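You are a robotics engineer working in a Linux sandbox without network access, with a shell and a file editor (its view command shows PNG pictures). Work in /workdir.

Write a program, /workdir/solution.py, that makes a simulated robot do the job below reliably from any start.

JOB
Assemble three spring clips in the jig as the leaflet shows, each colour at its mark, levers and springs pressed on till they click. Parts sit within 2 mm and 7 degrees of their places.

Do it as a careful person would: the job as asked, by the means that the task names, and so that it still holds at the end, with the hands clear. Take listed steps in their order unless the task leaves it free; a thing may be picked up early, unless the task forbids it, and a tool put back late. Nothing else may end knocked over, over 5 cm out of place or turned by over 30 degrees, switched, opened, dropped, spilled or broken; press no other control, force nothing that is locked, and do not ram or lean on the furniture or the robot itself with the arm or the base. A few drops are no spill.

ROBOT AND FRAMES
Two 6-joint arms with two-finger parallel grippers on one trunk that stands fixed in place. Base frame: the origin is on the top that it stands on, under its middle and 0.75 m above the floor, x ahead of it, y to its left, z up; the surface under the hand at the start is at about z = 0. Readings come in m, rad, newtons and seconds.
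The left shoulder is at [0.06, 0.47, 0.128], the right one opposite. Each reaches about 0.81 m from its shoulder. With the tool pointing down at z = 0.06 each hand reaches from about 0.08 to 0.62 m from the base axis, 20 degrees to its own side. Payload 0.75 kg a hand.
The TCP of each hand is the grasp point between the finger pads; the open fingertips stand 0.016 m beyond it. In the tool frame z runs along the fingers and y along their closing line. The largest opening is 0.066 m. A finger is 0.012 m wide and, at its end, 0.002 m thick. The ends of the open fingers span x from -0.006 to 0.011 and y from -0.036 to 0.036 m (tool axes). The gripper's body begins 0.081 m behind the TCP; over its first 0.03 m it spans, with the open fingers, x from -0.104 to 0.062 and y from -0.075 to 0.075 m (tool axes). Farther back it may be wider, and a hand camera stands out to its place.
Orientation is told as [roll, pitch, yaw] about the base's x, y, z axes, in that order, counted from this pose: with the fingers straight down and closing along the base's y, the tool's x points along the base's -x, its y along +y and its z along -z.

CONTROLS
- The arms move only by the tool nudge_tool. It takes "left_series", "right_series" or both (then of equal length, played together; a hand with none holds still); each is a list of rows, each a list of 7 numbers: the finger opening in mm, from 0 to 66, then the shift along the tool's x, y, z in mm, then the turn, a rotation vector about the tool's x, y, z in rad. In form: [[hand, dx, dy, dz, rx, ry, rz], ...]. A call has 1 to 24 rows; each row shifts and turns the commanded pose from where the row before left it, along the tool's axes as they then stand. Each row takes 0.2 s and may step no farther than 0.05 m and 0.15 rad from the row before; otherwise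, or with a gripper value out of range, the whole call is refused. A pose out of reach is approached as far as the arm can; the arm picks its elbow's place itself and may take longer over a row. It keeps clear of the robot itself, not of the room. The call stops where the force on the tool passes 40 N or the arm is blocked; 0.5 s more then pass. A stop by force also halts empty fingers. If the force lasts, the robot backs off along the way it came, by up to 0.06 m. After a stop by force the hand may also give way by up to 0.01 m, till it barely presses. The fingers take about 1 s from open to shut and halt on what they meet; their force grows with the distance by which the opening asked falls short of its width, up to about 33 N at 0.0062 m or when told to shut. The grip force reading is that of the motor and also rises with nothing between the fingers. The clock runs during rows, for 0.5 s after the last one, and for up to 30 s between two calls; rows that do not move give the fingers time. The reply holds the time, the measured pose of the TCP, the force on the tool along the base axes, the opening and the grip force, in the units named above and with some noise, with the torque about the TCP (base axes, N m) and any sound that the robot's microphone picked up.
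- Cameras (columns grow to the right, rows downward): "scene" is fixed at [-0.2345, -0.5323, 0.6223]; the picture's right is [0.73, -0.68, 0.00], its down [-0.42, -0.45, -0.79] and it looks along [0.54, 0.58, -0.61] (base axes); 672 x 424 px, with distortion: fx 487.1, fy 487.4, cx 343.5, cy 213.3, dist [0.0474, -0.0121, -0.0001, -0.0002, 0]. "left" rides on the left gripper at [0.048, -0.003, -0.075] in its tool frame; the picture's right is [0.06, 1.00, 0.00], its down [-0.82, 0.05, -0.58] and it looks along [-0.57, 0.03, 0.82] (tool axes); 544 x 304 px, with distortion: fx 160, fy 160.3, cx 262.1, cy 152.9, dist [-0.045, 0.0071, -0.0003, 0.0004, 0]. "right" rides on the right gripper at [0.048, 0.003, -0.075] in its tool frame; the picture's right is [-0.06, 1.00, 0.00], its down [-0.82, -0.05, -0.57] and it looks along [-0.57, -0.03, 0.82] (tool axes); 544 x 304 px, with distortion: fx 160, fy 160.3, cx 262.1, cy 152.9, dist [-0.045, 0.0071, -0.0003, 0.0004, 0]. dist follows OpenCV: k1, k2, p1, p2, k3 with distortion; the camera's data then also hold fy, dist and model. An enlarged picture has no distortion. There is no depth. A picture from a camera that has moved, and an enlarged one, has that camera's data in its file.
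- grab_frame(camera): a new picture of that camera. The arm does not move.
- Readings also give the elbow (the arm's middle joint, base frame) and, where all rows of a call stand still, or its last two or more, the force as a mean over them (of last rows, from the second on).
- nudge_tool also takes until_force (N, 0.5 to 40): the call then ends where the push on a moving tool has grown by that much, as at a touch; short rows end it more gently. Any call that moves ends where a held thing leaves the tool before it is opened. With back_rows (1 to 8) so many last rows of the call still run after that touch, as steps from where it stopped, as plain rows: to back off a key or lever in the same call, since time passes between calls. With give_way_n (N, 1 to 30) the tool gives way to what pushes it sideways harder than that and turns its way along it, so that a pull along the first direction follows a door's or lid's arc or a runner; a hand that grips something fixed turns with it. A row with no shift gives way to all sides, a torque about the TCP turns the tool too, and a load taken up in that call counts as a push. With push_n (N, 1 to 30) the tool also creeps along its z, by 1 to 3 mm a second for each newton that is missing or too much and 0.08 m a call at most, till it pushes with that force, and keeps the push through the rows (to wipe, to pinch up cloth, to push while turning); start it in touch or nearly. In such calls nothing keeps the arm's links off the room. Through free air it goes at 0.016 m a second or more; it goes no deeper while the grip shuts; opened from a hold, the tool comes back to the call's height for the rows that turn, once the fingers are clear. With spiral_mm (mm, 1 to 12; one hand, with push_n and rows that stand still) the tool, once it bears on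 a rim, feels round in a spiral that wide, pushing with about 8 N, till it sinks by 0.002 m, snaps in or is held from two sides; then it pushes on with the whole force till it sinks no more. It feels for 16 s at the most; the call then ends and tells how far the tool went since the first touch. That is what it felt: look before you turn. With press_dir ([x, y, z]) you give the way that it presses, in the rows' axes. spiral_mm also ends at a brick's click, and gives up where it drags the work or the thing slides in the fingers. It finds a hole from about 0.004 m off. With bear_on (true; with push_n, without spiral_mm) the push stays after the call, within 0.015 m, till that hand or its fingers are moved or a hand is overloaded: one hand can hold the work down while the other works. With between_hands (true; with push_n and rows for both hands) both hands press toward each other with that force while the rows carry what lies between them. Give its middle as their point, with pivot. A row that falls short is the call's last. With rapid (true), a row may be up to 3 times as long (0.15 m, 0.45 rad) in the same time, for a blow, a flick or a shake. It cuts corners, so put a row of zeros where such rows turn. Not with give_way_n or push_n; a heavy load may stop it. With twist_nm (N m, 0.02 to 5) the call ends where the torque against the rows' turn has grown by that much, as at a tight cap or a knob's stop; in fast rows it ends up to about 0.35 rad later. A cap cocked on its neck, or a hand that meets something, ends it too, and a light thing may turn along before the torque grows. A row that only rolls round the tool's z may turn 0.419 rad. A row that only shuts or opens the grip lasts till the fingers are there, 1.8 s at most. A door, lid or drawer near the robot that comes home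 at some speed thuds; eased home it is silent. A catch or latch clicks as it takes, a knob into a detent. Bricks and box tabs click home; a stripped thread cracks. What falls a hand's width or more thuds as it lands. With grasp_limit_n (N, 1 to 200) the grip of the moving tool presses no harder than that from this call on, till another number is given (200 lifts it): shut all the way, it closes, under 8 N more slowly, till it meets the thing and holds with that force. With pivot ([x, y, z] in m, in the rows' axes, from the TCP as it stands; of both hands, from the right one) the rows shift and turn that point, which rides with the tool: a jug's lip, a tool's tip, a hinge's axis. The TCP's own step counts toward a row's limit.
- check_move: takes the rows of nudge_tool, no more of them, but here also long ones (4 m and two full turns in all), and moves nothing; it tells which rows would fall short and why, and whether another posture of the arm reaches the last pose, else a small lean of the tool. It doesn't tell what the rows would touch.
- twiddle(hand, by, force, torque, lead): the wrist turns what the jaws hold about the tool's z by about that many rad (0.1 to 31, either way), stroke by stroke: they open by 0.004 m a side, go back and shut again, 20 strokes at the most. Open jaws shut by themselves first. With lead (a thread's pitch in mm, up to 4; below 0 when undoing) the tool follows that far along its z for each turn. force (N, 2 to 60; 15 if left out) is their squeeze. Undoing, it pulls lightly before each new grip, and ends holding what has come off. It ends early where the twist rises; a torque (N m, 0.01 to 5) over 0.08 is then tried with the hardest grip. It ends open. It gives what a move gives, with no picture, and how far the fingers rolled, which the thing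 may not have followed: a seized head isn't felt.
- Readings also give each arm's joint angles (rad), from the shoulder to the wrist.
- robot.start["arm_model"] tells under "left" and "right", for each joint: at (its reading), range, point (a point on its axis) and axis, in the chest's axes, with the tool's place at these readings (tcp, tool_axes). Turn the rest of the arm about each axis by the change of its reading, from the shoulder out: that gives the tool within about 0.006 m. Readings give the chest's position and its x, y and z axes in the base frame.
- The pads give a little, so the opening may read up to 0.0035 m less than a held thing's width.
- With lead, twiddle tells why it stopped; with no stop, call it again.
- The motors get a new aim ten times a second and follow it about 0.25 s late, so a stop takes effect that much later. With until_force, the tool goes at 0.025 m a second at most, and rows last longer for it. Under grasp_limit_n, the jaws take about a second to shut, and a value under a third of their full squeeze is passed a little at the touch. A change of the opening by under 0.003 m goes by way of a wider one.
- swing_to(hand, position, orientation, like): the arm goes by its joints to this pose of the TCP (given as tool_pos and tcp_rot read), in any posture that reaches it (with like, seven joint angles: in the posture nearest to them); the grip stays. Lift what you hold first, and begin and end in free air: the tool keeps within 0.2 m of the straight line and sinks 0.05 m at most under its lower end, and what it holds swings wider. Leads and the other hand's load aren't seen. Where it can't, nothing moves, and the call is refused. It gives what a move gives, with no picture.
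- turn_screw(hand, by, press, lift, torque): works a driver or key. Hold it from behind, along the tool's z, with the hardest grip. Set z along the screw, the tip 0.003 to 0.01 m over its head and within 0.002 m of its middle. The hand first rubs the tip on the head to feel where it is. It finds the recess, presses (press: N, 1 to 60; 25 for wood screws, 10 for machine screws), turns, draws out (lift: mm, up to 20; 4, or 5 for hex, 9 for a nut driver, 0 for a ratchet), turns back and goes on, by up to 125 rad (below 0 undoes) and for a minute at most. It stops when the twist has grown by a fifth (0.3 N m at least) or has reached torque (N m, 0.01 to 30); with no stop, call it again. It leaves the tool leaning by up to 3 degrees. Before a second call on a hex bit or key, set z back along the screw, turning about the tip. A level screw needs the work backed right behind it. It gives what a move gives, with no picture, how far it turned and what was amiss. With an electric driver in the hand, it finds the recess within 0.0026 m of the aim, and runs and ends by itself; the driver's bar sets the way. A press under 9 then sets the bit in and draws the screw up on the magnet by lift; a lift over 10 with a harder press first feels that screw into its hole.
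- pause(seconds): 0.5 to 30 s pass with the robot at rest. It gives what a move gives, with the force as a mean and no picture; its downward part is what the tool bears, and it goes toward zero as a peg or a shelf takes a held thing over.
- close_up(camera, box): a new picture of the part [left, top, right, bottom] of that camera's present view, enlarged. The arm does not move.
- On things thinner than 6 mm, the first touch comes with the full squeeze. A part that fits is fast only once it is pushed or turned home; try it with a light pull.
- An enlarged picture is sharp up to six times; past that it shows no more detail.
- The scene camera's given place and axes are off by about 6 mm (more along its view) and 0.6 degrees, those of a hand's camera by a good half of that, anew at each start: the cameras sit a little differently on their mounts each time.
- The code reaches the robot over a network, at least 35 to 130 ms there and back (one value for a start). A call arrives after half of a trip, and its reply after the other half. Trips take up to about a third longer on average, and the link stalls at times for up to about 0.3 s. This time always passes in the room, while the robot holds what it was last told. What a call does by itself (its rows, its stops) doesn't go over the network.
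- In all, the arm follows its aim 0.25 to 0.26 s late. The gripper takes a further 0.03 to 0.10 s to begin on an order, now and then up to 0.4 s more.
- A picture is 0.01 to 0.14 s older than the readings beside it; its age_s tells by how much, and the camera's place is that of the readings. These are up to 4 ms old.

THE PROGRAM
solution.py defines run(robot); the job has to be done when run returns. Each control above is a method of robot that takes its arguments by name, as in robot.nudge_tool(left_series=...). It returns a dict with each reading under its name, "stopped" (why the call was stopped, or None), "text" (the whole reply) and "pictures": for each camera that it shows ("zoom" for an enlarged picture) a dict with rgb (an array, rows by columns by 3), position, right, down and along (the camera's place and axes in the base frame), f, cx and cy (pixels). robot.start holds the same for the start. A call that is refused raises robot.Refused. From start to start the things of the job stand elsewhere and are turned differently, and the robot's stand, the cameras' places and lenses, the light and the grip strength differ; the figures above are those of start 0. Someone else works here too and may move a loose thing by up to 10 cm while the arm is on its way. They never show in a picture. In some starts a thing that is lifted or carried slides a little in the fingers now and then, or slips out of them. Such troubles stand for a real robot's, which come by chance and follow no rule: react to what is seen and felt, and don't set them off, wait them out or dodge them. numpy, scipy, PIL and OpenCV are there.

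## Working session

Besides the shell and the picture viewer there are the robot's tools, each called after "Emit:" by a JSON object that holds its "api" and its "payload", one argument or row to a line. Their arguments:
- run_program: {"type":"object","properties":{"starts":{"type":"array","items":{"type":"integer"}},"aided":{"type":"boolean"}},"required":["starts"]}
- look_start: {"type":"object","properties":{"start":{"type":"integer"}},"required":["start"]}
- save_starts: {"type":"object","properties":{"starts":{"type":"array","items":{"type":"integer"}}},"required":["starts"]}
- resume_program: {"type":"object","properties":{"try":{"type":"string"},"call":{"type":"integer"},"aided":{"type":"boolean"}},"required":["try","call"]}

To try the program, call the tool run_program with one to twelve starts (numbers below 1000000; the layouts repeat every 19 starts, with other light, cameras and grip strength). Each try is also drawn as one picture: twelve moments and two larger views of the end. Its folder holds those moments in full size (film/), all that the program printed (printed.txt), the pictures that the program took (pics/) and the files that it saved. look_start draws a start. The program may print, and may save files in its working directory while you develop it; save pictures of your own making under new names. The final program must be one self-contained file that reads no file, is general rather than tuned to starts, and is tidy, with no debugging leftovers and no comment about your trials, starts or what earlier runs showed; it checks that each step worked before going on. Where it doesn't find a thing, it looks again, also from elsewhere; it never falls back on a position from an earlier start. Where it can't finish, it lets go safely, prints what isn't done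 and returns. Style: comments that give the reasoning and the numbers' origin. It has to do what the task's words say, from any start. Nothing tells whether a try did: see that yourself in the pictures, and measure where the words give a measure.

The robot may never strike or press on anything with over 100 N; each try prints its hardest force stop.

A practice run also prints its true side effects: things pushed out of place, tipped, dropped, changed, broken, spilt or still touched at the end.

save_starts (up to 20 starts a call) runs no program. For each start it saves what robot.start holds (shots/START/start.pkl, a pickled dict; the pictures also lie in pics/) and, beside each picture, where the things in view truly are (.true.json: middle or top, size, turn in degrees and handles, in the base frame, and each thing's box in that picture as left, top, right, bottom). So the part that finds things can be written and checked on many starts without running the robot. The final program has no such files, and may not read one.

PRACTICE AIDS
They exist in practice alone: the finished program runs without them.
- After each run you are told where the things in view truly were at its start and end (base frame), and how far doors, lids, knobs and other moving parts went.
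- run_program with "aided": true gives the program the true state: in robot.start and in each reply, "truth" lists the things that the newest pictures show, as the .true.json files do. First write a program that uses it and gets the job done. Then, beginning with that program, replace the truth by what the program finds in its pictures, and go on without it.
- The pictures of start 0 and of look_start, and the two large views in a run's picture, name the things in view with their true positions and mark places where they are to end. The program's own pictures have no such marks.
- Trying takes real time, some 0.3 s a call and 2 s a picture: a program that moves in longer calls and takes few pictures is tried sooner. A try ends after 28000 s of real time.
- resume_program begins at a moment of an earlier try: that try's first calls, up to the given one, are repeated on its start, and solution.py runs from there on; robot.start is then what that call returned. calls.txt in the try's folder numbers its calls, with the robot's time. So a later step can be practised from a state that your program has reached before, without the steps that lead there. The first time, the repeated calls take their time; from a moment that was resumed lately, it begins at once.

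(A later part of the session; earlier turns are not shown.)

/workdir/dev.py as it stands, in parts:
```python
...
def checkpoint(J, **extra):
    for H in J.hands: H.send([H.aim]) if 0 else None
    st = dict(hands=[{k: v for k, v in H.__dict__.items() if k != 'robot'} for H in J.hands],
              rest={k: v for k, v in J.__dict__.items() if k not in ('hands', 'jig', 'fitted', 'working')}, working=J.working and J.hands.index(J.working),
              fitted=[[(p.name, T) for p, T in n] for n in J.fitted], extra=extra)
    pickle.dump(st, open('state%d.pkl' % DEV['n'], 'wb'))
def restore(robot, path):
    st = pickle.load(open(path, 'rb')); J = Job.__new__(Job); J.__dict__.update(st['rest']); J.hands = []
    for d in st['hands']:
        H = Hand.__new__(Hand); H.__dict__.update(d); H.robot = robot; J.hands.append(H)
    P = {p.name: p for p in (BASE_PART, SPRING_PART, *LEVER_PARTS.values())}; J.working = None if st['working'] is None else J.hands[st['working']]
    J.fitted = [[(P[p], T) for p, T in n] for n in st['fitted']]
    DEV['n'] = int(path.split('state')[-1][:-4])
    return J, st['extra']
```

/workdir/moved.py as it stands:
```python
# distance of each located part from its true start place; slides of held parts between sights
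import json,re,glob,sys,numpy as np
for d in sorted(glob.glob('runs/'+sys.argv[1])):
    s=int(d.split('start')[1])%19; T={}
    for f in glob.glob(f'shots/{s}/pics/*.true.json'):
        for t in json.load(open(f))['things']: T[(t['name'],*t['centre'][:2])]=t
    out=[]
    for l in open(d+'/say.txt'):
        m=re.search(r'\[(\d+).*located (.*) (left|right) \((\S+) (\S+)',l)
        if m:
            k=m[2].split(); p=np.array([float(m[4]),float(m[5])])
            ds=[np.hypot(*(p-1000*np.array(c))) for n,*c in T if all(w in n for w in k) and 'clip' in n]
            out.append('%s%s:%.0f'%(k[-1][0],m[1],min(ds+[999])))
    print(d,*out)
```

Emit:
{"api": "run_program", "payload": {
  "starts": [10,12,16,33,34,36,20,21,22,24,25,32]
}}

```text
start 10: the program ran to its end; ended at 1517 s after 941 calls; force stops 0; side effects: lot lever1 is still touched; picture: runs/027_start10/film.png
truly, at the start (base frame, m): large clip base middle [0.314, 0.222, 0.021], turned -31.0 degrees; large clip base middle [0.287, 0.183, 0.021], turned 144.0 degrees; large clip base middle [0.265, 0.139, 0.021], turned -35.0 degrees; red clip lever middle [0.176, -0.3, 0.017], turned -14.0 degrees; large clip spring middle [0.401, 0.066, 0.006], turned 130.0 degrees; yellow clip lever middle [0.154, -0.344, 0.017], turned -8.0 degrees; large clip spring middle [0.213, -0.167, 0.006], turned 38.0 degrees; blue clip lever middle [0.175, -0.251, 0.017], turned 171.0 degrees; large clip spring middle [0.387, -0.204, 0.006], turned 149.0 degrees; ribbed parts board middle [0.289, 0.181, 0.008], turned -123.0 degrees; brass thumb nut middle [0.295, 0.4, 0.009], turned 90.0 degrees; ribbed parts board middle [0.168, -0.298, 0.008], turned -101.0 degrees; leaflet middle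 [0.596, 0.008, 0.133], turned -81.0 degrees; brass thumb nut middle [0.23, 0.4, 0.009], turned 90.0 degrees; thick black washer middle [0.46, 0.413, 0.016], turned -90.0 degrees; brass core insert middle [0.3, 0.475, 0.008], turned -80.0 degrees
truly, at the end (base frame, m): large clip base middle [0.281, -0.049, 0.026], turned 0.0 degrees; large clip base middle [0.281, 0.013, 0.026], turned 0.0 degrees; large clip base middle [0.281, -0.112, 0.026], turned 0.0 degrees; red clip lever middle [0.277, 0.013, 0.027], turned 0.0 degrees; large clip spring middle [0.401, 0.066, 0.006], turned 130.0 degrees; yellow clip lever middle [0.277, -0.05, 0.036], turned 0.0 degrees; large clip spring middle [0.213, -0.167, 0.006], turned 38.0 degrees; blue clip lever middle [0.277, -0.112, 0.027], turned 0.0 degrees; large clip spring middle [0.387, -0.204, 0.006], turned 149.0 degrees; ribbed parts board middle [0.289, 0.181, 0.008], turned -123.0 degrees; ribbed parts board middle [0.168, -0.298, 0.008], turned -101.0 degrees; leaflet middle [0.596, 0.008, 0.133], turned -81.0 degrees
FAILED Can't pickle <class '<run_path>.Trouble'>: import of module '<run_path>' failed

start 12: the program ran to its end; ended at 854 s after 592 calls; force stops 0; side effects: none; picture: runs/027_start12/film.png
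truly, at the start (base frame, m): large clip base middle [0.22, 0.225, 0.021], turned -23.0 degrees; large clip base middle [0.199, 0.182, 0.021], turned 152.0 degrees; large clip base middle [0.184, 0.136, 0.021], turned -27.0 degrees; red clip lever middle [0.164, -0.302, 0.017], turned -36.0 degrees; large clip spring middle [0.364, 0.164, 0.006], turned -94.0 degrees; yellow clip lever middle [0.128, -0.335, 0.017], turned -30.0 degrees; large clip spring middle [0.409, -0.224, 0.006], turned 54.0 degrees; blue clip lever middle [0.182, -0.256, 0.017], turned 149.0 degrees; large clip spring middle [0.374, -0.287, 0.006], turned -117.0 degrees; ribbed parts board middle [0.201, 0.181, 0.008], turned -115.0 degrees; leaflet middle [0.561, -0.081, 0.133], turned -91.0 degrees; ribbed parts board middle [0.158, -0.297, 0.008], turned -123.0 degrees; brass thumb nut middle [0.295, 0.4, 0.009], turned 90.0 degrees; brass thumb nut middle [0.23, 0.4, 0.009], turned 90.0 degrees; thick black washer middle [0.46, 0.413, 0.016], turned -90.0 degrees; brass core insert middle [0.3, 0.475, 0.008], turned -80.0 degrees
truly, at the end (base frame, m): large clip base middle [0.282, 0.012, 0.026], turned 0.0 degrees; large clip base middle [0.281, -0.05, 0.026], turned 0.0 degrees; large clip base middle [0.281, -0.112, 0.026], turned 0.0 degrees; red clip lever middle [0.277, 0.012, 0.027], turned 0.0 degrees; large clip spring middle [0.269, 0.012, 0.026], turned 0.0 degrees; yellow clip lever middle [0.277, -0.05, 0.027], turned 1.0 degrees; large clip spring middle [0.268, -0.05, 0.026], turned -180.0 degrees; blue clip lever middle [0.277, -0.112, 0.027], turned 0.0 degrees; large clip spring middle [0.269, -0.112, 0.026], turned -2.0 degrees; ribbed parts board middle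 [0.158, -0.294, 0.008], turned -123.0 degrees; ribbed parts board middle [0.201, 0.181, 0.008], turned -115.0 degrees; brass thumb nut middle [0.23, 0.4, 0.009], turned 90.0 degrees; brass thumb nut middle [0.295, 0.4, 0.009], turned 90.0 degrees; black core insert middle [0.23, 0.475, 0.008], turned -87.0 degrees; brass core insert middle [0.3, 0.475, 0.008], turned -80.0 degrees; brass core insert middle [0.23, 0.535, 0.008], turned -85.0 degrees

start 16: the program ran to its end; ended at 461 s after 309 calls; force stops 0; side effects: none; picture: runs/027_start16/film.png
truly, at the start (base frame, m): large clip base middle [0.198, 0.26, 0.021], turned 7.0 degrees; large clip base middle [0.201, 0.212, 0.021], turned -178.0 degrees; large clip base middle [0.212, 0.165, 0.021], turned 3.0 degrees; red clip lever middle [0.187, -0.306, 0.017], turned -1.0 degrees; large clip spring middle [0.361, -0.016, 0.006], turned -21.0 degrees; yellow clip lever middle [0.176, -0.354, 0.017], turned 5.0 degrees; large clip spring middle [0.292, -0.188, 0.006], turned 30.0 degrees; blue clip lever middle [0.175, -0.259, 0.017], turned -176.0 degrees; large clip spring middle [0.279, -0.273, 0.006], turned -157.0 degrees; ribbed parts board middle [0.204, 0.212, 0.008], turned -85.0 degrees; leaflet middle [0.572, -0.139, 0.133], turned -93.0 degrees; ribbed parts board middle [0.179, -0.306, 0.008], turned -88.0 degrees; brass thumb nut middle [0.295, 0.4, 0.009], turned 90.0 degrees; brass thumb nut middle [0.23, 0.4, 0.009], turned 90.0 degrees; thick black washer middle [0.46, 0.413, 0.016], turned -90.0 degrees; copper sprue bush middle [0.46, 0.465, 0.019], turned -90.0 degrees
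truly, at the end (base frame, m): large clip base middle [0.281, 0.013, 0.026], turned 0.0 degrees; large clip base middle [0.281, -0.05, 0.026], turned 0.0 degrees; large clip base middle [0.282, -0.111, 0.026], turned 0.0 degrees; red clip lever middle [0.277, 0.013, 0.027], turned -1.0 degrees; large clip spring middle [0.361, -0.016, 0.006], turned -21.0 degrees; yellow clip lever middle [0.176, -0.354, 0.017], turned 5.0 degrees; large clip spring middle [0.292, -0.188, 0.006], turned 30.0 degrees; blue clip lever middle [0.278, -0.111, 0.027], turned 0.0 degrees; large clip spring middle [0.279, -0.273, 0.006], turned -157.0 degrees; ribbed parts board middle [0.179, -0.306, 0.008], turned -88.0 degrees; ribbed parts board middle [0.203, 0.213, 0.008], turned -85.0 degrees; brass thumb nut middle [0.23, 0.4, 0.009], turned 90.0 degrees; brass thumb nut middle [0.295, 0.4, 0.009], turned 90.0 degrees; leaflet middle [0.572, -0.139, 0.133], turned -93.0 degrees; black core insert middle [0.23, 0.475, 0.008], turned -87.0 degrees; brass core insert middle [0.3, 0.475, 0.008], turned -80.0 degrees
FAILED Can't pickle <class '<run_path>.Trouble'>: import of module '<run_path>' failed

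start 33: the program ran to its end; ended at 686 s after 466 calls; force stops 0; side effects: none; picture: runs/027_start33/film.png
truly, at the start (base frame, m): large clip base middle [0.218, 0.261, 0.021], turned 16.0 degrees; large clip base middle [0.229, 0.214, 0.021], turned -169.0 degrees; large clip base middle [0.247, 0.169, 0.021], turned 12.0 degrees; red clip lever middle [0.158, -0.138, 0.017], turned 4.0 degrees; yellow clip lever middle [0.151, -0.187, 0.017], turned 10.0 degrees; large clip spring middle [0.344, -0.127, 0.006], turned 141.0 degrees; blue clip lever middle [0.142, -0.092, 0.017], turned -171.0 degrees; large clip spring middle [0.431, -0.078, 0.006], turned 1.0 degrees; leaflet middle [0.592, -0.076, 0.133], turned -83.0 degrees; ribbed parts board middle [0.232, 0.214, 0.008], turned -76.0 degrees; ribbed parts board middle [0.15, -0.139, 0.008], turned -83.0 degrees; brass thumb nut middle [0.295, 0.45, 0.009], turned 90.0 degrees; brass thumb nut middle [0.23, 0.45, 0.009], turned 90.0 degrees; thick black washer middle [0.46, 0.463, 0.016], turned -90.0 degrees; brass core insert middle [0.3, 0.525, 0.008], turned -80.0 degrees; black core insert middle [0.23, 0.525, 0.008], turned -87.0 degrees
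truly, at the end (base frame, m): large clip base middle [0.282, 0.063, 0.026], turned 0.0 degrees; large clip base middle [0.281, 0.0, 0.026], turned 0.0 degrees; large clip base middle [0.281, -0.062, 0.026], turned 0.0 degrees; red clip lever middle [0.277, 0.063, 0.027], turned 1.0 degrees; large clip spring middle [0.432, 0.055, 0.006], turned 24.0 degrees; yellow clip lever middle [0.277, 0.0, 0.027], turned 0.0 degrees; large clip spring middle [0.344, -0.127, 0.006], turned 141.0 degrees; blue clip lever middle [0.277, -0.062, 0.027], turned 0.0 degrees; large clip spring middle [0.431, -0.078, 0.006], turned 1.0 degrees; ribbed parts board middle [0.15, -0.139, 0.008], turned -83.0 degrees; ribbed parts board middle [0.232, 0.214, 0.008], turned -76.0 degrees; brass thumb nut middle [0.23, 0.45, 0.009], turned 90.0 degrees; brass thumb nut middle [0.295, 0.45, 0.009], turned 90.0 degrees; leaflet middle [0.598, -0.078, 0.133], turned -82.0 degrees; black core insert middle [0.23, 0.525, 0.008], turned -87.0 degrees; brass core insert middle [0.3, 0.525, 0.008], turned -80.0 degrees
FAILED Can't pickle <class '<run_path>.Trouble'>: import of module '<run_path>' failed

start 34: the program ran to its end; ended at 587 s after 403 calls; force stops 0; side effects: none; picture: runs/027_start34/film.png
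truly, at the start (base frame, m): large clip base middle [0.135, 0.18, 0.021], turned 24.0 degrees; large clip base middle [0.152, 0.136, 0.021], turned -161.0 degrees; large clip base middle [0.176, 0.093, 0.021], turned 20.0 degrees; red clip lever middle [0.333, -0.301, 0.017], turned 26.0 degrees; large clip spring middle [0.37, -0.046, 0.006], turned -17.0 degrees; yellow clip lever middle [0.345, -0.349, 0.017], turned 32.0 degrees; large clip spring middle [0.407, -0.102, 0.006], turned -142.0 degrees; blue clip lever middle [0.301, -0.264, 0.017], turned -149.0 degrees; large clip spring middle [0.305, -0.193, 0.006], turned -143.0 degrees; ribbed parts board middle [0.154, 0.136, 0.008], turned -68.0 degrees; ribbed parts board middle [0.326, -0.305, 0.008], turned -61.0 degrees; leaflet middle [0.575, -0.083, 0.133], turned -90.0 degrees; brass thumb nut middle [0.295, 0.4, 0.009], turned 90.0 degrees; brass thumb nut middle [0.23, 0.4, 0.009], turned 90.0 degrees; thick black washer middle [0.46, 0.413, 0.016], turned -90.0 degrees; brass core insert middle [0.3, 0.475, 0.008], turned -80.0 degrees
truly, at the end (base frame, m): large clip base middle [0.281, -0.05, 0.026], turned 0.0 degrees; large clip base middle [0.281, -0.112, 0.026], turned 0.0 degrees; large clip base middle [0.281, 0.012, 0.026], turned 1.0 degrees; red clip lever middle [0.277, 0.012, 0.027], turned 0.0 degrees; large clip spring middle [0.268, 0.012, 0.026], turned -179.0 degrees; yellow clip lever middle [0.277, -0.05, 0.027], turned 0.0 degrees; large clip spring middle [0.268, -0.05, 0.026], turned 0.0 degrees; blue clip lever middle [0.277, -0.112, 0.027], turned 0.0 degrees; large clip spring middle [0.268, -0.112, 0.026], turned 179.0 degrees; ribbed parts board middle [0.154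, 0.136, 0.008], turned -68.0 degrees; brass thumb nut middle [0.23, 0.4, 0.009], turned 90.0 degrees; ribbed parts board middle [0.326, -0.305, 0.008], turned -61.0 degrees; brass thumb nut middle [0.295, 0.4, 0.009], turned 90.0 degrees; leaflet middle [0.575, -0.083, 0.133], turned -90.0 degrees; black core insert middle [0.23, 0.475, 0.008], turned -87.0 degrees; brass core insert middle [0.3, 0.475, 0.008], turned -80.0 degrees
FAILED Can't pickle <class '<run_path>.Trouble'>: import of module '<run_path>' failed

start 36: the program ran to its end; ended at 637 s after 447 calls; force stops 0; side effects: none; picture: runs/027_start36/film.png
truly, at the start (base frame, m): large clip base middle [0.3, 0.256, 0.021], turned -19.0 degrees; large clip base middle [0.282, 0.211, 0.021], turned 156.0 degrees; large clip base middle [0.27, 0.164, 0.021], turned -23.0 degrees; red clip lever middle [0.25, -0.294, 0.017], turned 35.0 degrees; large clip spring middle [0.377, 0.186, 0.006], turned 147.0 degrees; yellow clip lever middle [0.27, -0.34, 0.017], turned 41.0 degrees; large clip spring middle [0.29, -0.185, 0.006], turned 81.0 degrees; blue clip lever middle [0.213, -0.262, 0.017], turned -140.0 degrees; large clip spring middle [0.365, -0.224, 0.006], turned -92.0 degrees; ribbed parts board middle [0.284, 0.21, 0.008], turned -111.0 degrees; leaflet middle [0.54, -0.15, 0.133], turned -90.0 degrees; brass thumb nut middle [0.295, 0.4, 0.009], turned 90.0 degrees; ribbed parts board middle [0.244, -0.299, 0.008], turned -52.0 degrees; thick black washer middle [0.46, 0.413, 0.016], turned -90.0 degrees; brass thumb nut middle [0.23, 0.4, 0.009], turned 90.0 degrees; copper sprue bush middle [0.46, 0.465, 0.019], turned -90.0 degrees
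truly, at the end (base frame, m): large clip base middle [0.282, -0.05, 0.026], turned 0.0 degrees; large clip base middle [0.282, 0.012, 0.026], turned 0.0 degrees; large clip base middle [0.281, -0.112, 0.026], turned 0.0 degrees; red clip lever middle [0.277, 0.012, 0.027], turned -1.0 degrees; large clip spring middle [0.269, 0.012, 0.026], turned 0.0 degrees; yellow clip lever middle [0.277, -0.05, 0.027], turned 0.0 degrees; large clip spring middle [0.268, -0.112, 0.026], turned -1.0 degrees; blue clip lever middle [0.277, -0.112, 0.027], turned -1.0 degrees; large clip spring middle [0.269, -0.05, 0.026], turned -3.0 degrees; ribbed parts board middle [0.244, -0.299, 0.008], turned -52.0 degrees; ribbed parts board middle [0.284, 0.21, 0.008], turned -111.0 degrees; brass thumb nut middle [0.23, 0.4, 0.009], turned 90.0 degrees; brass thumb nut middle [0.295, 0.4, 0.009], turned 90.0 degrees; black core insert middle [0.23, 0.475, 0.008], turned -87.0 degrees; brass core insert middle [0.3, 0.475, 0.008], turned -80.0 degrees; brass core insert middle [0.23, 0.535, 0.008], turned -85.0 degrees

start 20: the program ran to its end; ended at 520 s after 397 calls; force stops 0; side effects: none; picture: runs/027_start20/film.png
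truly, at the start (base frame, m): large clip base middle [0.201, 0.248, 0.021], turned 16.0 degrees; large clip base middle [0.212, 0.202, 0.021], turned -169.0 degrees; large clip base middle [0.23, 0.156, 0.021], turned 12.0 degrees; red clip lever middle [0.272, -0.264, 0.017], turned 32.0 degrees; large clip spring middle [0.355, 0.044, 0.006], turned 27.0 degrees; yellow clip lever middle [0.288, -0.311, 0.017], turned 38.0 degrees; large clip spring middle [0.401, -0.091, 0.006], turned -46.0 degrees; blue clip lever middle [0.236, -0.23, 0.017], turned -143.0 degrees; large clip spring middle [0.385, -0.287, 0.006], turned 24.0 degrees; ribbed parts board middle [0.214, 0.202, 0.008], turned -76.0 degrees; ribbed parts board middle [0.265, -0.269, 0.008], turned -55.0 degrees; leaflet middle [0.593, 0.027, 0.133], turned -90.0 degrees; brass thumb nut middle [0.295, 0.4, 0.009], turned 90.0 degrees; brass thumb nut middle [0.23, 0.4, 0.009], turned 90.0 degrees; thick black washer middle [0.46, 0.413, 0.016], turned -90.0 degrees; brass core insert middle [0.3, 0.475, 0.008], turned -80.0 degrees
truly, at the end (base frame, m): large clip base middle [0.282, 0.012, 0.026], turned 0.0 degrees; large clip base middle [0.281, -0.05, 0.026], turned 0.0 degrees; large clip base middle [0.282, -0.112, 0.026], turned 0.0 degrees; red clip lever middle [0.277, 0.012, 0.027], turned 0.0 degrees; large clip spring middle [0.269, 0.012, 0.026], turned -179.0 degrees; yellow clip lever middle [0.277, -0.05, 0.027], turned 0.0 degrees; large clip spring middle [0.269, -0.112, 0.026], turned -179.0 degrees; blue clip lever middle [0.277, -0.112, 0.027], turned 0.0 degrees; large clip spring middle [0.268, -0.05, 0.026], turned -179.0 degrees; ribbed parts board middle [0.265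, -0.269, 0.008], turned -55.0 degrees; ribbed parts board middle [0.214, 0.202, 0.008], turned -76.0 degrees; brass thumb nut middle [0.23, 0.4, 0.009], turned 90.0 degrees; brass thumb nut middle [0.295, 0.4, 0.009], turned 90.0 degrees; black core insert middle [0.23, 0.475, 0.008], turned -87.0 degrees; brass core insert middle [0.3, 0.475, 0.008], turned -80.0 degrees; brass core insert middle [0.23, 0.535, 0.008], turned -85.0 degrees

start 21: the program ran to its end; ended at 563 s after 349 calls; force stops 0; side effects: none; picture: runs/027_start21/film.png
truly, at the start (base frame, m): large clip base middle [0.235, 0.231, 0.021], turned -30.0 degrees; large clip base middle [0.209, 0.191, 0.021], turned 145.0 degrees; large clip base middle [0.187, 0.147, 0.021], turned -34.0 degrees; red clip lever middle [0.352, -0.301, 0.017], turned 12.0 degrees; large clip spring middle [0.403, 0.189, 0.006], turned -98.0 degrees; yellow clip lever middle [0.352, -0.351, 0.017], turned 18.0 degrees; large clip spring middle [0.437, -0.091, 0.006], turned -18.0 degrees; blue clip lever middle [0.33, -0.257, 0.017], turned -163.0 degrees; large clip spring middle [0.533, -0.27, 0.006], turned -94.0 degrees; ribbed parts board middle [0.21, 0.19, 0.008], turned -122.0 degrees; leaflet middle [0.58, -0.036, 0.133], turned -90.0 degrees; brass thumb nut middle [0.295, 0.4, 0.009], turned 90.0 degrees; ribbed parts board middle [0.344, -0.303, 0.008], turned -75.0 degrees; brass thumb nut middle [0.23, 0.4, 0.009], turned 90.0 degrees; brass core insert middle [0.3, 0.475, 0.008], turned -80.0 degrees; black core insert middle [0.23, 0.475, 0.008], turned -87.0 degrees
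truly, at the end (base frame, m): large clip base middle [0.284, 0.008, 0.029], turned -26.0 degrees; large clip base middle [0.282, -0.112, 0.026], turned 0.0 degrees; large clip base middle [0.282, -0.05, 0.026], turned 0.0 degrees; red clip lever middle [0.28, 0.01, 0.03], turned -26.0 degrees; large clip spring middle [0.273, 0.014, 0.028], turned -26.0 degrees; yellow clip lever middle [0.277, -0.05, 0.027], turned 0.0 degrees; large clip spring middle [0.258, 0.013, 0.03], turned -14.0 degrees; blue clip lever middle [0.277, -0.112, 0.027], turned 0.0 degrees; large clip spring middle [0.533, -0.27, 0.006], turned -94.0 degrees; ribbed parts board middle [0.21, 0.19, 0.008], turned -122.0 degrees; brass thumb nut middle [0.23, 0.4, 0.009], turned 90.0 degrees; brass thumb nut middle [0.295, 0.4, 0.009], turned 90.0 degrees; leaflet middle [0.58, -0.036, 0.133], turned -90.0 degrees; black core insert middle [0.23, 0.475, 0.008], turned -87.0 degrees; brass core insert middle [0.3, 0.475, 0.008], turned -80.0 degrees; ribbed parts board middle [0.344, -0.303, 0.008], turned -75.0 degrees
FAILED Can't pickle <class '<run_path>.Trouble'>: import of module '<run_path>' failed

start 22: the program ran to its end; ended at 756 s after 484 calls; force stops 0; side effects: none; picture: runs/027_start22/film.png
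truly, at the start (base frame, m): large clip base middle [0.323, 0.318, 0.021], turned -6.0 degrees; large clip base middle [0.315, 0.271, 0.021], turned 169.0 degrees; large clip base middle [0.314, 0.222, 0.021], turned -10.0 degrees; red clip lever middle [0.216, -0.231, 0.017], turned 11.0 degrees; large clip spring middle [0.435, 0.25, 0.006], turned 122.0 degrees; yellow clip lever middle [0.215, -0.281, 0.017], turned 17.0 degrees; large clip spring middle [0.409, -0.093, 0.006], turned -81.0 degrees; blue clip lever middle [0.194, -0.187, 0.017], turned -164.0 degrees; large clip spring middle [0.356, -0.024, 0.006], turned -167.0 degrees; brass thumb nut middle [0.295, 0.45, 0.009], turned 90.0 degrees; thick black washer middle [0.46, 0.463, 0.016], turned -90.0 degrees; ribbed parts board middle [0.317, 0.27, 0.008], turned -98.0 degrees; copper sprue bush middle [0.46, 0.515, 0.019], turned -90.0 degrees; brass thumb nut middle [0.23, 0.45, 0.009], turned 90.0 degrees; brass core insert middle [0.3, 0.525, 0.008], turned -80.0 degrees; wooden bush holder middle [0.46, 0.515, 0.009], turned -90.0 degrees
truly, at the end (base frame, m): large clip base middle [0.281, 0.063, 0.026], turned 0.0 degrees; large clip base middle [0.282, 0.001, 0.026], turned 0.0 degrees; large clip base middle [0.282, -0.062, 0.026], turned -1.0 degrees; red clip lever middle [0.277, 0.063, 0.027], turned 0.0 degrees; large clip spring middle [0.269, 0.063, 0.026], turned 0.0 degrees; yellow clip lever middle [0.277, 0.001, 0.027], turned -1.0 degrees; large clip spring middle [0.269, -0.062, 0.026], turned 173.0 degrees; blue clip lever middle [0.278, -0.062, 0.027], turned -2.0 degrees; large clip spring middle [0.356, -0.024, 0.006], turned -167.0 degrees; ribbed parts board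 middle [0.208, -0.233, 0.008], turned -76.0 degrees; ribbed parts board middle [0.317, 0.27, 0.008], turned -98.0 degrees; brass thumb nut middle [0.23, 0.45, 0.009], turned 90.0 degrees; brass thumb nut middle [0.295, 0.45, 0.009], turned 90.0 degrees; leaflet middle [0.61, -0.013, 0.133], turned -86.0 degrees; black core insert middle [0.23, 0.525, 0.008], turned -87.0 degrees; brass core insert middle [0.3, 0.525, 0.008], turned -80.0 degrees
FAILED Can't pickle <class '<run_path>.Trouble'>: import of module '<run_path>' failed

start 24: the program ran to its end; ended at 547 s after 388 calls; force stops 0; side effects: none; picture: runs/027_start24/film.png
truly, at the start (base frame, m): large clip base middle [0.321, 0.269, 0.021], turned -27.0 degrees; large clip base middle [0.298, 0.227, 0.021], turned 148.0 degrees; large clip base middle [0.28, 0.181, 0.021], turned -31.0 degrees; red clip lever middle [0.154, -0.196, 0.017], turned -23.0 degrees; large clip spring middle [0.348, 0.043, 0.006], turned -169.0 degrees; yellow clip lever middle [0.125, -0.237, 0.017], turned -17.0 degrees; large clip spring middle [0.347, -0.149, 0.006], turned -64.0 degrees; blue clip lever middle [0.16, -0.148, 0.017], turned 162.0 degrees; large clip spring middle [0.3, -0.177, 0.006], turned -85.0 degrees; leaflet middle [0.544, -0.014, 0.133], turned -80.0 degrees; ribbed parts board middle [0.3, 0.225, 0.008], turned -119.0 degrees; ribbed parts board middle [0.146, -0.194, 0.008], turned -110.0 degrees; brass thumb nut middle [0.245, 0.45, 0.009], turned 90.0 degrees; thick black washer middle [0.41, 0.463, 0.016], turned -90.0 degrees; brass thumb nut middle [0.18, 0.45, 0.009], turned 90.0 degrees; copper sprue bush middle [0.41, 0.515, 0.019], turned -90.0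 degrees
truly, at the end (base frame, m): large clip base middle [0.231, 0.0, 0.026], turned 0.0 degrees; large clip base middle [0.231, 0.063, 0.026], turned 0.0 degrees; large clip base middle [0.231, -0.062, 0.026], turned 0.0 degrees; red clip lever middle [0.227, 0.063, 0.027], turned 0.0 degrees; large clip spring middle [0.218, 0.063, 0.026], turned 0.0 degrees; yellow clip lever middle [0.227, 0.0, 0.027], turned 0.0 degrees; large clip spring middle [0.219, 0.0, 0.026], turned -179.0 degrees; blue clip lever middle [0.227, -0.062, 0.027], turned 0.0 degrees; large clip spring middle [0.218, -0.062, 0.026], turned -3.0 degrees; ribbed parts board middle [0.3, 0.225, 0.008], turned -119.0 degrees; ribbed parts board middle [0.146, -0.194, 0.008], turned -110.0 degrees; brass thumb nut middle [0.245, 0.45, 0.009], turned 90.0 degrees; brass thumb nut middle [0.18, 0.45, 0.009], turned 90.0 degrees; brass core insert middle [0.25, 0.525, 0.008], turned -80.0 degrees; black core insert middle [0.18, 0.525, 0.008], turned -87.0 degrees; thick black washer middle [0.41, 0.463, 0.016], turned -90.0 degrees

start 25: the program ran to its end; ended at 529 s after 354 calls; force stops 0; side effects: clip lot leaflet is still touched; picture: runs/027_start25/film.png
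truly, at the start (base frame, m): large clip base middle [0.333, 0.224, 0.021], turned 6.0 degrees; large clip base middle [0.336, 0.176, 0.021], turned -179.0 degrees; large clip base middle [0.346, 0.128, 0.021], turned 2.0 degrees; red clip lever middle [0.241, -0.276, 0.017], turned -33.0 degrees; large clip spring middle [0.353, -0.047, 0.006], turned 6.0 degrees; yellow clip lever middle [0.206, -0.311, 0.017], turned -27.0 degrees; large clip spring middle [0.356, -0.096, 0.006], turned -36.0 degrees; blue clip lever middle [0.256, -0.23, 0.017], turned 152.0 degrees; large clip spring middle [0.49, -0.243, 0.006], turned 24.0 degrees; ribbed parts board middle [0.339, 0.176, 0.008], turned -86.0 degrees; ribbed parts board middle [0.234, -0.272, 0.008], turned -120.0 degrees; leaflet middle [0.539, 0.02, 0.133], turned -93.0 degrees; brass thumb nut middle [0.295, 0.4, 0.009], turned 90.0 degrees; brass thumb nut middle [0.23, 0.4, 0.009], turned 90.0 degrees; thick black washer middle [0.46, 0.413, 0.016], turned -90.0 degrees; brass core insert middle [0.3, 0.475, 0.008], turned -80.0 degrees
truly, at the end (base frame, m): large clip base middle [0.281, 0.012, 0.026], turned 0.0 degrees; large clip base middle [0.281, -0.05, 0.026], turned 0.0 degrees; large clip base middle [0.282, -0.112, 0.026], turned 0.0 degrees; red clip lever middle [0.277, 0.012, 0.027], turned 0.0 degrees; large clip spring middle [0.353, -0.047, 0.006], turned 6.0 degrees; yellow clip lever middle [0.206, -0.311, 0.017], turned -27.0 degrees; large clip spring middle [0.356, -0.096, 0.006], turned -36.0 degrees; blue clip lever middle [0.277, -0.112, 0.027], turned 0.0 degrees; large clip spring middle [0.49, -0.243, 0.006], turned 24.0 degrees; leaflet middle [0.552, 0.02, 0.133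], turned -90.0 degrees; brass thumb nut middle [0.23, 0.4, 0.009], turned 90.0 degrees; brass thumb nut middle [0.295, 0.4, 0.009], turned 90.0 degrees; ribbed parts board middle [0.234, -0.272, 0.008], turned -120.0 degrees; ribbed parts board middle [0.339, 0.176, 0.008], turned -86.0 degrees; black core insert middle [0.23, 0.475, 0.008], turned -87.0 degrees; brass core insert middle [0.3, 0.475, 0.008], turned -80.0 degrees
FAILED Can't pickle <class '<run_path>.Trouble'>: import of module '<run_path>' failed

start 32: the program ran to its end; ended at 634 s after 435 calls; force stops 0; side effects: none; picture: runs/027_start32/film.png
truly, at the start (base frame, m): large clip base middle [0.368, 0.296, 0.021], turned -13.0 degrees; large clip base middle [0.354, 0.25, 0.021], turned 162.0 degrees; large clip base middle [0.347, 0.202, 0.021], turned -17.0 degrees; red clip lever middle [0.309, -0.198, 0.017], turned 23.0 degrees; large clip spring middle [0.373, 0.007, 0.006], turned -98.0 degrees; yellow clip lever middle [0.318, -0.247, 0.017], turned 29.0 degrees; blue clip lever middle [0.279, -0.16, 0.017], turned -152.0 degrees; large clip spring middle [0.394, -0.246, 0.006], turned 178.0 degrees; ribbed parts board middle [0.301, -0.202, 0.008], turned -64.0 degrees; ribbed parts board middle [0.357, 0.249, 0.008], turned -105.0 degrees; leaflet middle [0.602, 0.061, 0.133], turned -87.0 degrees; brass thumb nut middle [0.295, 0.5, 0.009], turned 90.0 degrees; brass thumb nut middle [0.23, 0.5, 0.009], turned 90.0 degrees
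truly, at the end (base frame, m): large clip base middle [0.281, 0.05, 0.026], turned 0.0 degrees; large clip base middle [0.281, 0.113, 0.026], turned 0.0 degrees; large clip base middle [0.282, -0.012, 0.026], turned 0.0 degrees; red clip lever middle [0.277, 0.112, 0.027], turned 0.0 degrees; large clip spring middle [0.269, 0.113, 0.026], turned 5.0 degrees; yellow clip lever middle [0.276, 0.05, 0.027], turned 0.0 degrees; large clip spring middle [0.435, 0.003, 0.006], turned 33.0 degrees; blue clip lever middle [0.277, -0.012, 0.027], turned 0.0 degrees; large clip spring middle [0.269, -0.012, 0.026], turned 0.0 degrees; ribbed parts board middle [0.301, -0.202, 0.008], turned -64.0 degrees; ribbed parts board middle [0.357, 0.249, 0.008], turned -105.0 degrees; brass thumb nut middle [0.23, 0.5, 0.009], turned 90.0 degrees; brass thumb nut middle [0.295, 0.5, 0.009], turned 90.0 degrees; leaflet middle [0.602, 0.061, 0.133], turned -87.0 degrees; black core insert middle [0.23, 0.575, 0.008], turned -87.0 degrees; brass core insert middle [0.3, 0.575, 0.008], turned -80.0 degrees
FAILED Can't pickle <class '<run_path>.Trouble'>: import of module '<run_path>' failed
```

```bash
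cd /workdir && sed -i "s/if k not in ('hands', 'jig', 'fitted', 'working')}/if k not in ('hands', 'jig', 'fitted', 'working', 'troubles')}/; s/J.__dict__.update(st\['rest'\]); J.hands = \[\]/J.__dict__.update(st['rest']); J.hands = []; J.troubles = []/" dev.py && for d in runs/027_*; do echo "== $d"; grep -E "TROUBLE|SLID|STOPPED|FAILED|grasp [^0]|grasp 0 0\.[1-9]" $d/say.txt | cut -c1-200; done; python3 moved.py '027*'
```

```text
== runs/027_start10
[294 415s] grasp 1 0
[615 942s] TROUBLE the yellow lever does not go in
[941 1517s] TROUBLE the yellow lever does not go in
[941 1517s] FAILED Can't pickle <class '<run_path>.Trouble'>: import of module '<run_path>' failed
== runs/027_start12
[313 450s] grasp 1 0
== runs/027_start16
[233 346s] SLID (-0.08 0.00 -0.66 | 0.0 -0.1 0.0) (10.87 -2.15 -1.02 | -0.1 -0.5 -12.5) 24.40
[233 346s] TROUBLE the blue lever has slid too far in the fingers
[309 461s] FAILED Can't pickle <class '<run_path>.Trouble'>: import of module '<run_path>' failed
== runs/027_start20
== runs/027_start21
[164 246s] SLID (-0.16 0.00 -0.44 | 0.0 -0.0 0.0) (1.90 -0.12 -0.67 | -0.0 -0.6 0.1) 27.00
[304 480s] TROUBLE the spring is not in its place
[349 563s] TROUBLE the spring is not in its place
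[349 563s] FAILED Can't pickle <class '<run_path>.Trouble'>: import of module '<run_path>' failed
== runs/027_start22
[375 585s] SLID (0.92 0.00 -6.56 | 0.0 0.1 0.0) (3.34 -0.08 -6.56 | 0.1 0.1 0.2) 11.90
[468 733s] TROUBLE the spring does not go home
[484 756s] FAILED Can't pickle <class '<run_path>.Trouble'>: import of module '<run_path>' failed
== runs/027_start24
[259 363s] SLID (0.77 0.00 -5.09 | 0.0 -0.3 0.0) (3.67 0.01 -5.07 | 0.1 -0.3 0.3) 12.00
== runs/027_start25
[163 249s] SLID (6.08 0.00 -0.62 | 0.0 -0.1 0.0) (3.69 -0.08 -1.69 | -0.2 -2.6 -0.0) 21.70
[303 452s] TROUBLE no yellow lever is to be seen
[354 529s] TROUBLE no yellow lever is to be seen
[354 529s] FAILED Can't pickle <class '<run_path>.Trouble'>: import of module '<run_path>' failed
== runs/027_start32
[385 553s] TROUBLE the hand does not get to the spring
[435 633s] FAILED Can't pickle <class '<run_path>.Trouble'>: import of module '<run_path>' failed
== runs/027_start33
[138 172s] SLID (0.20 0.00 -0.06 | 0.0 -0.1 0.0) (2.17 0.38 -0.47 | 0.1 -0.5 -5.5) 27.30
[334 488s] TROUBLE no yellow lever is to be seen
[466 686s] FAILED Can't pickle <class '<run_path>.Trouble'>: import of module '<run_path>' failed
== runs/027_start34
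[399 582s] TROUBLE the spring is not in its place
[403 586s] FAILED Can't pickle <class '<run_path>.Trouble'>: import of module '<run_path>' failed
== runs/027_start36
[52 77s] SLID (6.15 0.00 -0.37 | 0.0 -0.3 0.0) (2.69 -0.01 -1.64 | -0.2 -1.6 0.3) 21.60
[208 292s] SLID (-0.68 0.00 -0.09 | 0.0 0.3 0.0) (3.24 0.34 -1.00 | -0.2 -0.3 -6.6) 27.10
[287 403s] SLID (1.88 0.00 -4.68 | 0.0 -0.2 0.0) (-0.23 -0.03 -4.69 | 0.0 -0.1 0.1) 12.00
runs/027_start10 b28:8 b89:9 b109:167 b142:8 l197:8 l250:9 l290:8 l313:349 l643:354
runs/027_start12 b28:17 b90:16 b111:99 b165:18 l220:4 l257:4 l309:3 l352:340 s414:9 s491:2 s543:3
runs/027_start16 b28:8 b61:9 b86:195 b130:7 l179:6 l211:6 l243:218
runs/027_start20 b28:7 b53:7 b73:154 b111:7 l149:8 l175:8 l231:8 s264:6 s308:6 s352:7
runs/027_start21 b28:3 b55:3 b80:112 b108:4 l138:3 l206:2 l241:4 s280:4 s317:6
runs/027_start22 b28:5 b54:6 b84:6 l123:4 l145:274 l201:4 l248:5 s283:4 s339:4
runs/027_start24 b28:5 b67:5 b99:5 l127:7 l165:8 l198:8 s234:7 s296:4 s347:4
runs/027_start25 b28:5 b56:5 b85:185 b136:5 l179:1 l212:1
runs/027_start32 b28:5 b66:6 b92:3 l119:4 l138:209 l192:4 l225:4 s261:5 s339:1 s397:2
runs/027_start33 b28:3 b57:3 b87:3 l122:11 l184:11 l379:11
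runs/027_start34 b28:13 b57:14 b91:95 b119:14 l148:2 l182:2 l229:3 s266:3 s308:3 s359:2
runs/027_start36 b28:3 b66:4 b87:174 b136:3 l163:8 l193:7 l223:7 s257:3 s335:7 s379:8
```

```bash
cd /workdir && awk -F'[][ ]' '$2>=286 && $2<=420' runs/027_start10/say.txt | grep -v TEXT | cut -c1-170 | head -150
```

```text
[288 411s]   jig 0.63 (288.09 -55.93 21.84 | 0.2 -0.1 -0.6)
[288 411s]   fit lever 0.96 (0.53 0.58 -23.40 | 1.2 -2.0 -0.3)
[288 411s] blue lever in seat (-0.10 0.40 -0.61 | 0.4 -0.7 -0.0) [0.48  0.927 1.699]
[288 411s] RESULT blue lever 2 True (-0.10 0.40 -0.61 | 0.4 -0.7 -0.0)
[290 415s]   fit lever 0.96 (7.88 11.94 -77.45 | 0.1 0.3 -8.4)
[290 415s]   identify 0.96 0.66 [1.979 1.687 0.58 ]
[290 415s] located yellow lever right (159.61 -349.15 16.73 | 0.0 0.0 -8.1)
[294 415s] grasp 1 0
[296 420s]   fit lever 0.97 (3.33 3.26 -32.33 | 0.3 -0.7 -90.3)
[298 421s]   fit lever 0.96 (-0.28 -0.09 -8.42 | 0.1 -0.3 -90.2)
[300 425s]   settle True 2 calls 4s [ 0.  -0.3 -8. ] -> [ 0.7   0.64  0.08  1.15 -4.78 -4.65] habit [ 2. -2.]
[301 425s]   fit lever 0.97 (0.08 -0.35 -0.33 | 0.3 -0.1 -90.1)
[302 427s] held (0.60 0.00 -0.46 | 0.2 0.0 -90.0) 34.80
[305 433s]   settle True 1 calls 1s [ 0.  -1.4 -3.8] -> [-0.2  -1.35  0.33 -1.54 -0.35 -3.8 ] habit [0. 1.]
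[313 445s]   fit lever 1.00 (5.56 1.24 -96.29 | -0.6 -0.3 -0.1)
[313 445s]   identify 1.00 0.48 [2.187 1.895 0.716]
[313 445s] located yellow lever left (187.10 3.34 -1.61 | 0.0 0.0 -0.1)
[314 445s] grasp 0 0
[316 448s]   fit lever 0.99 (1.57 -1.09 -34.55 | -0.7 -0.3 -0.0)
[318 449s]   fit lever 1.00 (1.10 -1.49 -10.21 | -0.1 -0.2 0.2)
[343 502s]   settle False 25 calls 53s [ 0.6 -1.5 -9.8] -> [ 1.   -1.61  0.49 -4.1  -5.71 -2.  ] habit [-4.  7.]
[344 502s]   fit lever 1.00 (0.85 -1.66 -0.42 | -0.2 -0.3 -0.1)
[369 562s]   settle False 25 calls 60s [ 0.3 -1.7 -0. ] -> [ 0.7  -1.29  0.3  -2.84 -6.84 -2.45] habit [-4.  7.]
[370 562s]   fit lever 1.00 (0.84 -1.65 -0.43 | -0.2 -0.4 -0.1)
[395 621s]   settle False 25 calls 60s [ 0.3 -1.6 -0. ] -> [ 0.57 -1.14  0.27 -5.85 -7.59  2.84] habit [-4.  7.]
[396 621s]   fit lever 0.99 (0.76 -1.57 -0.45 | -0.2 -0.4 0.2)
```

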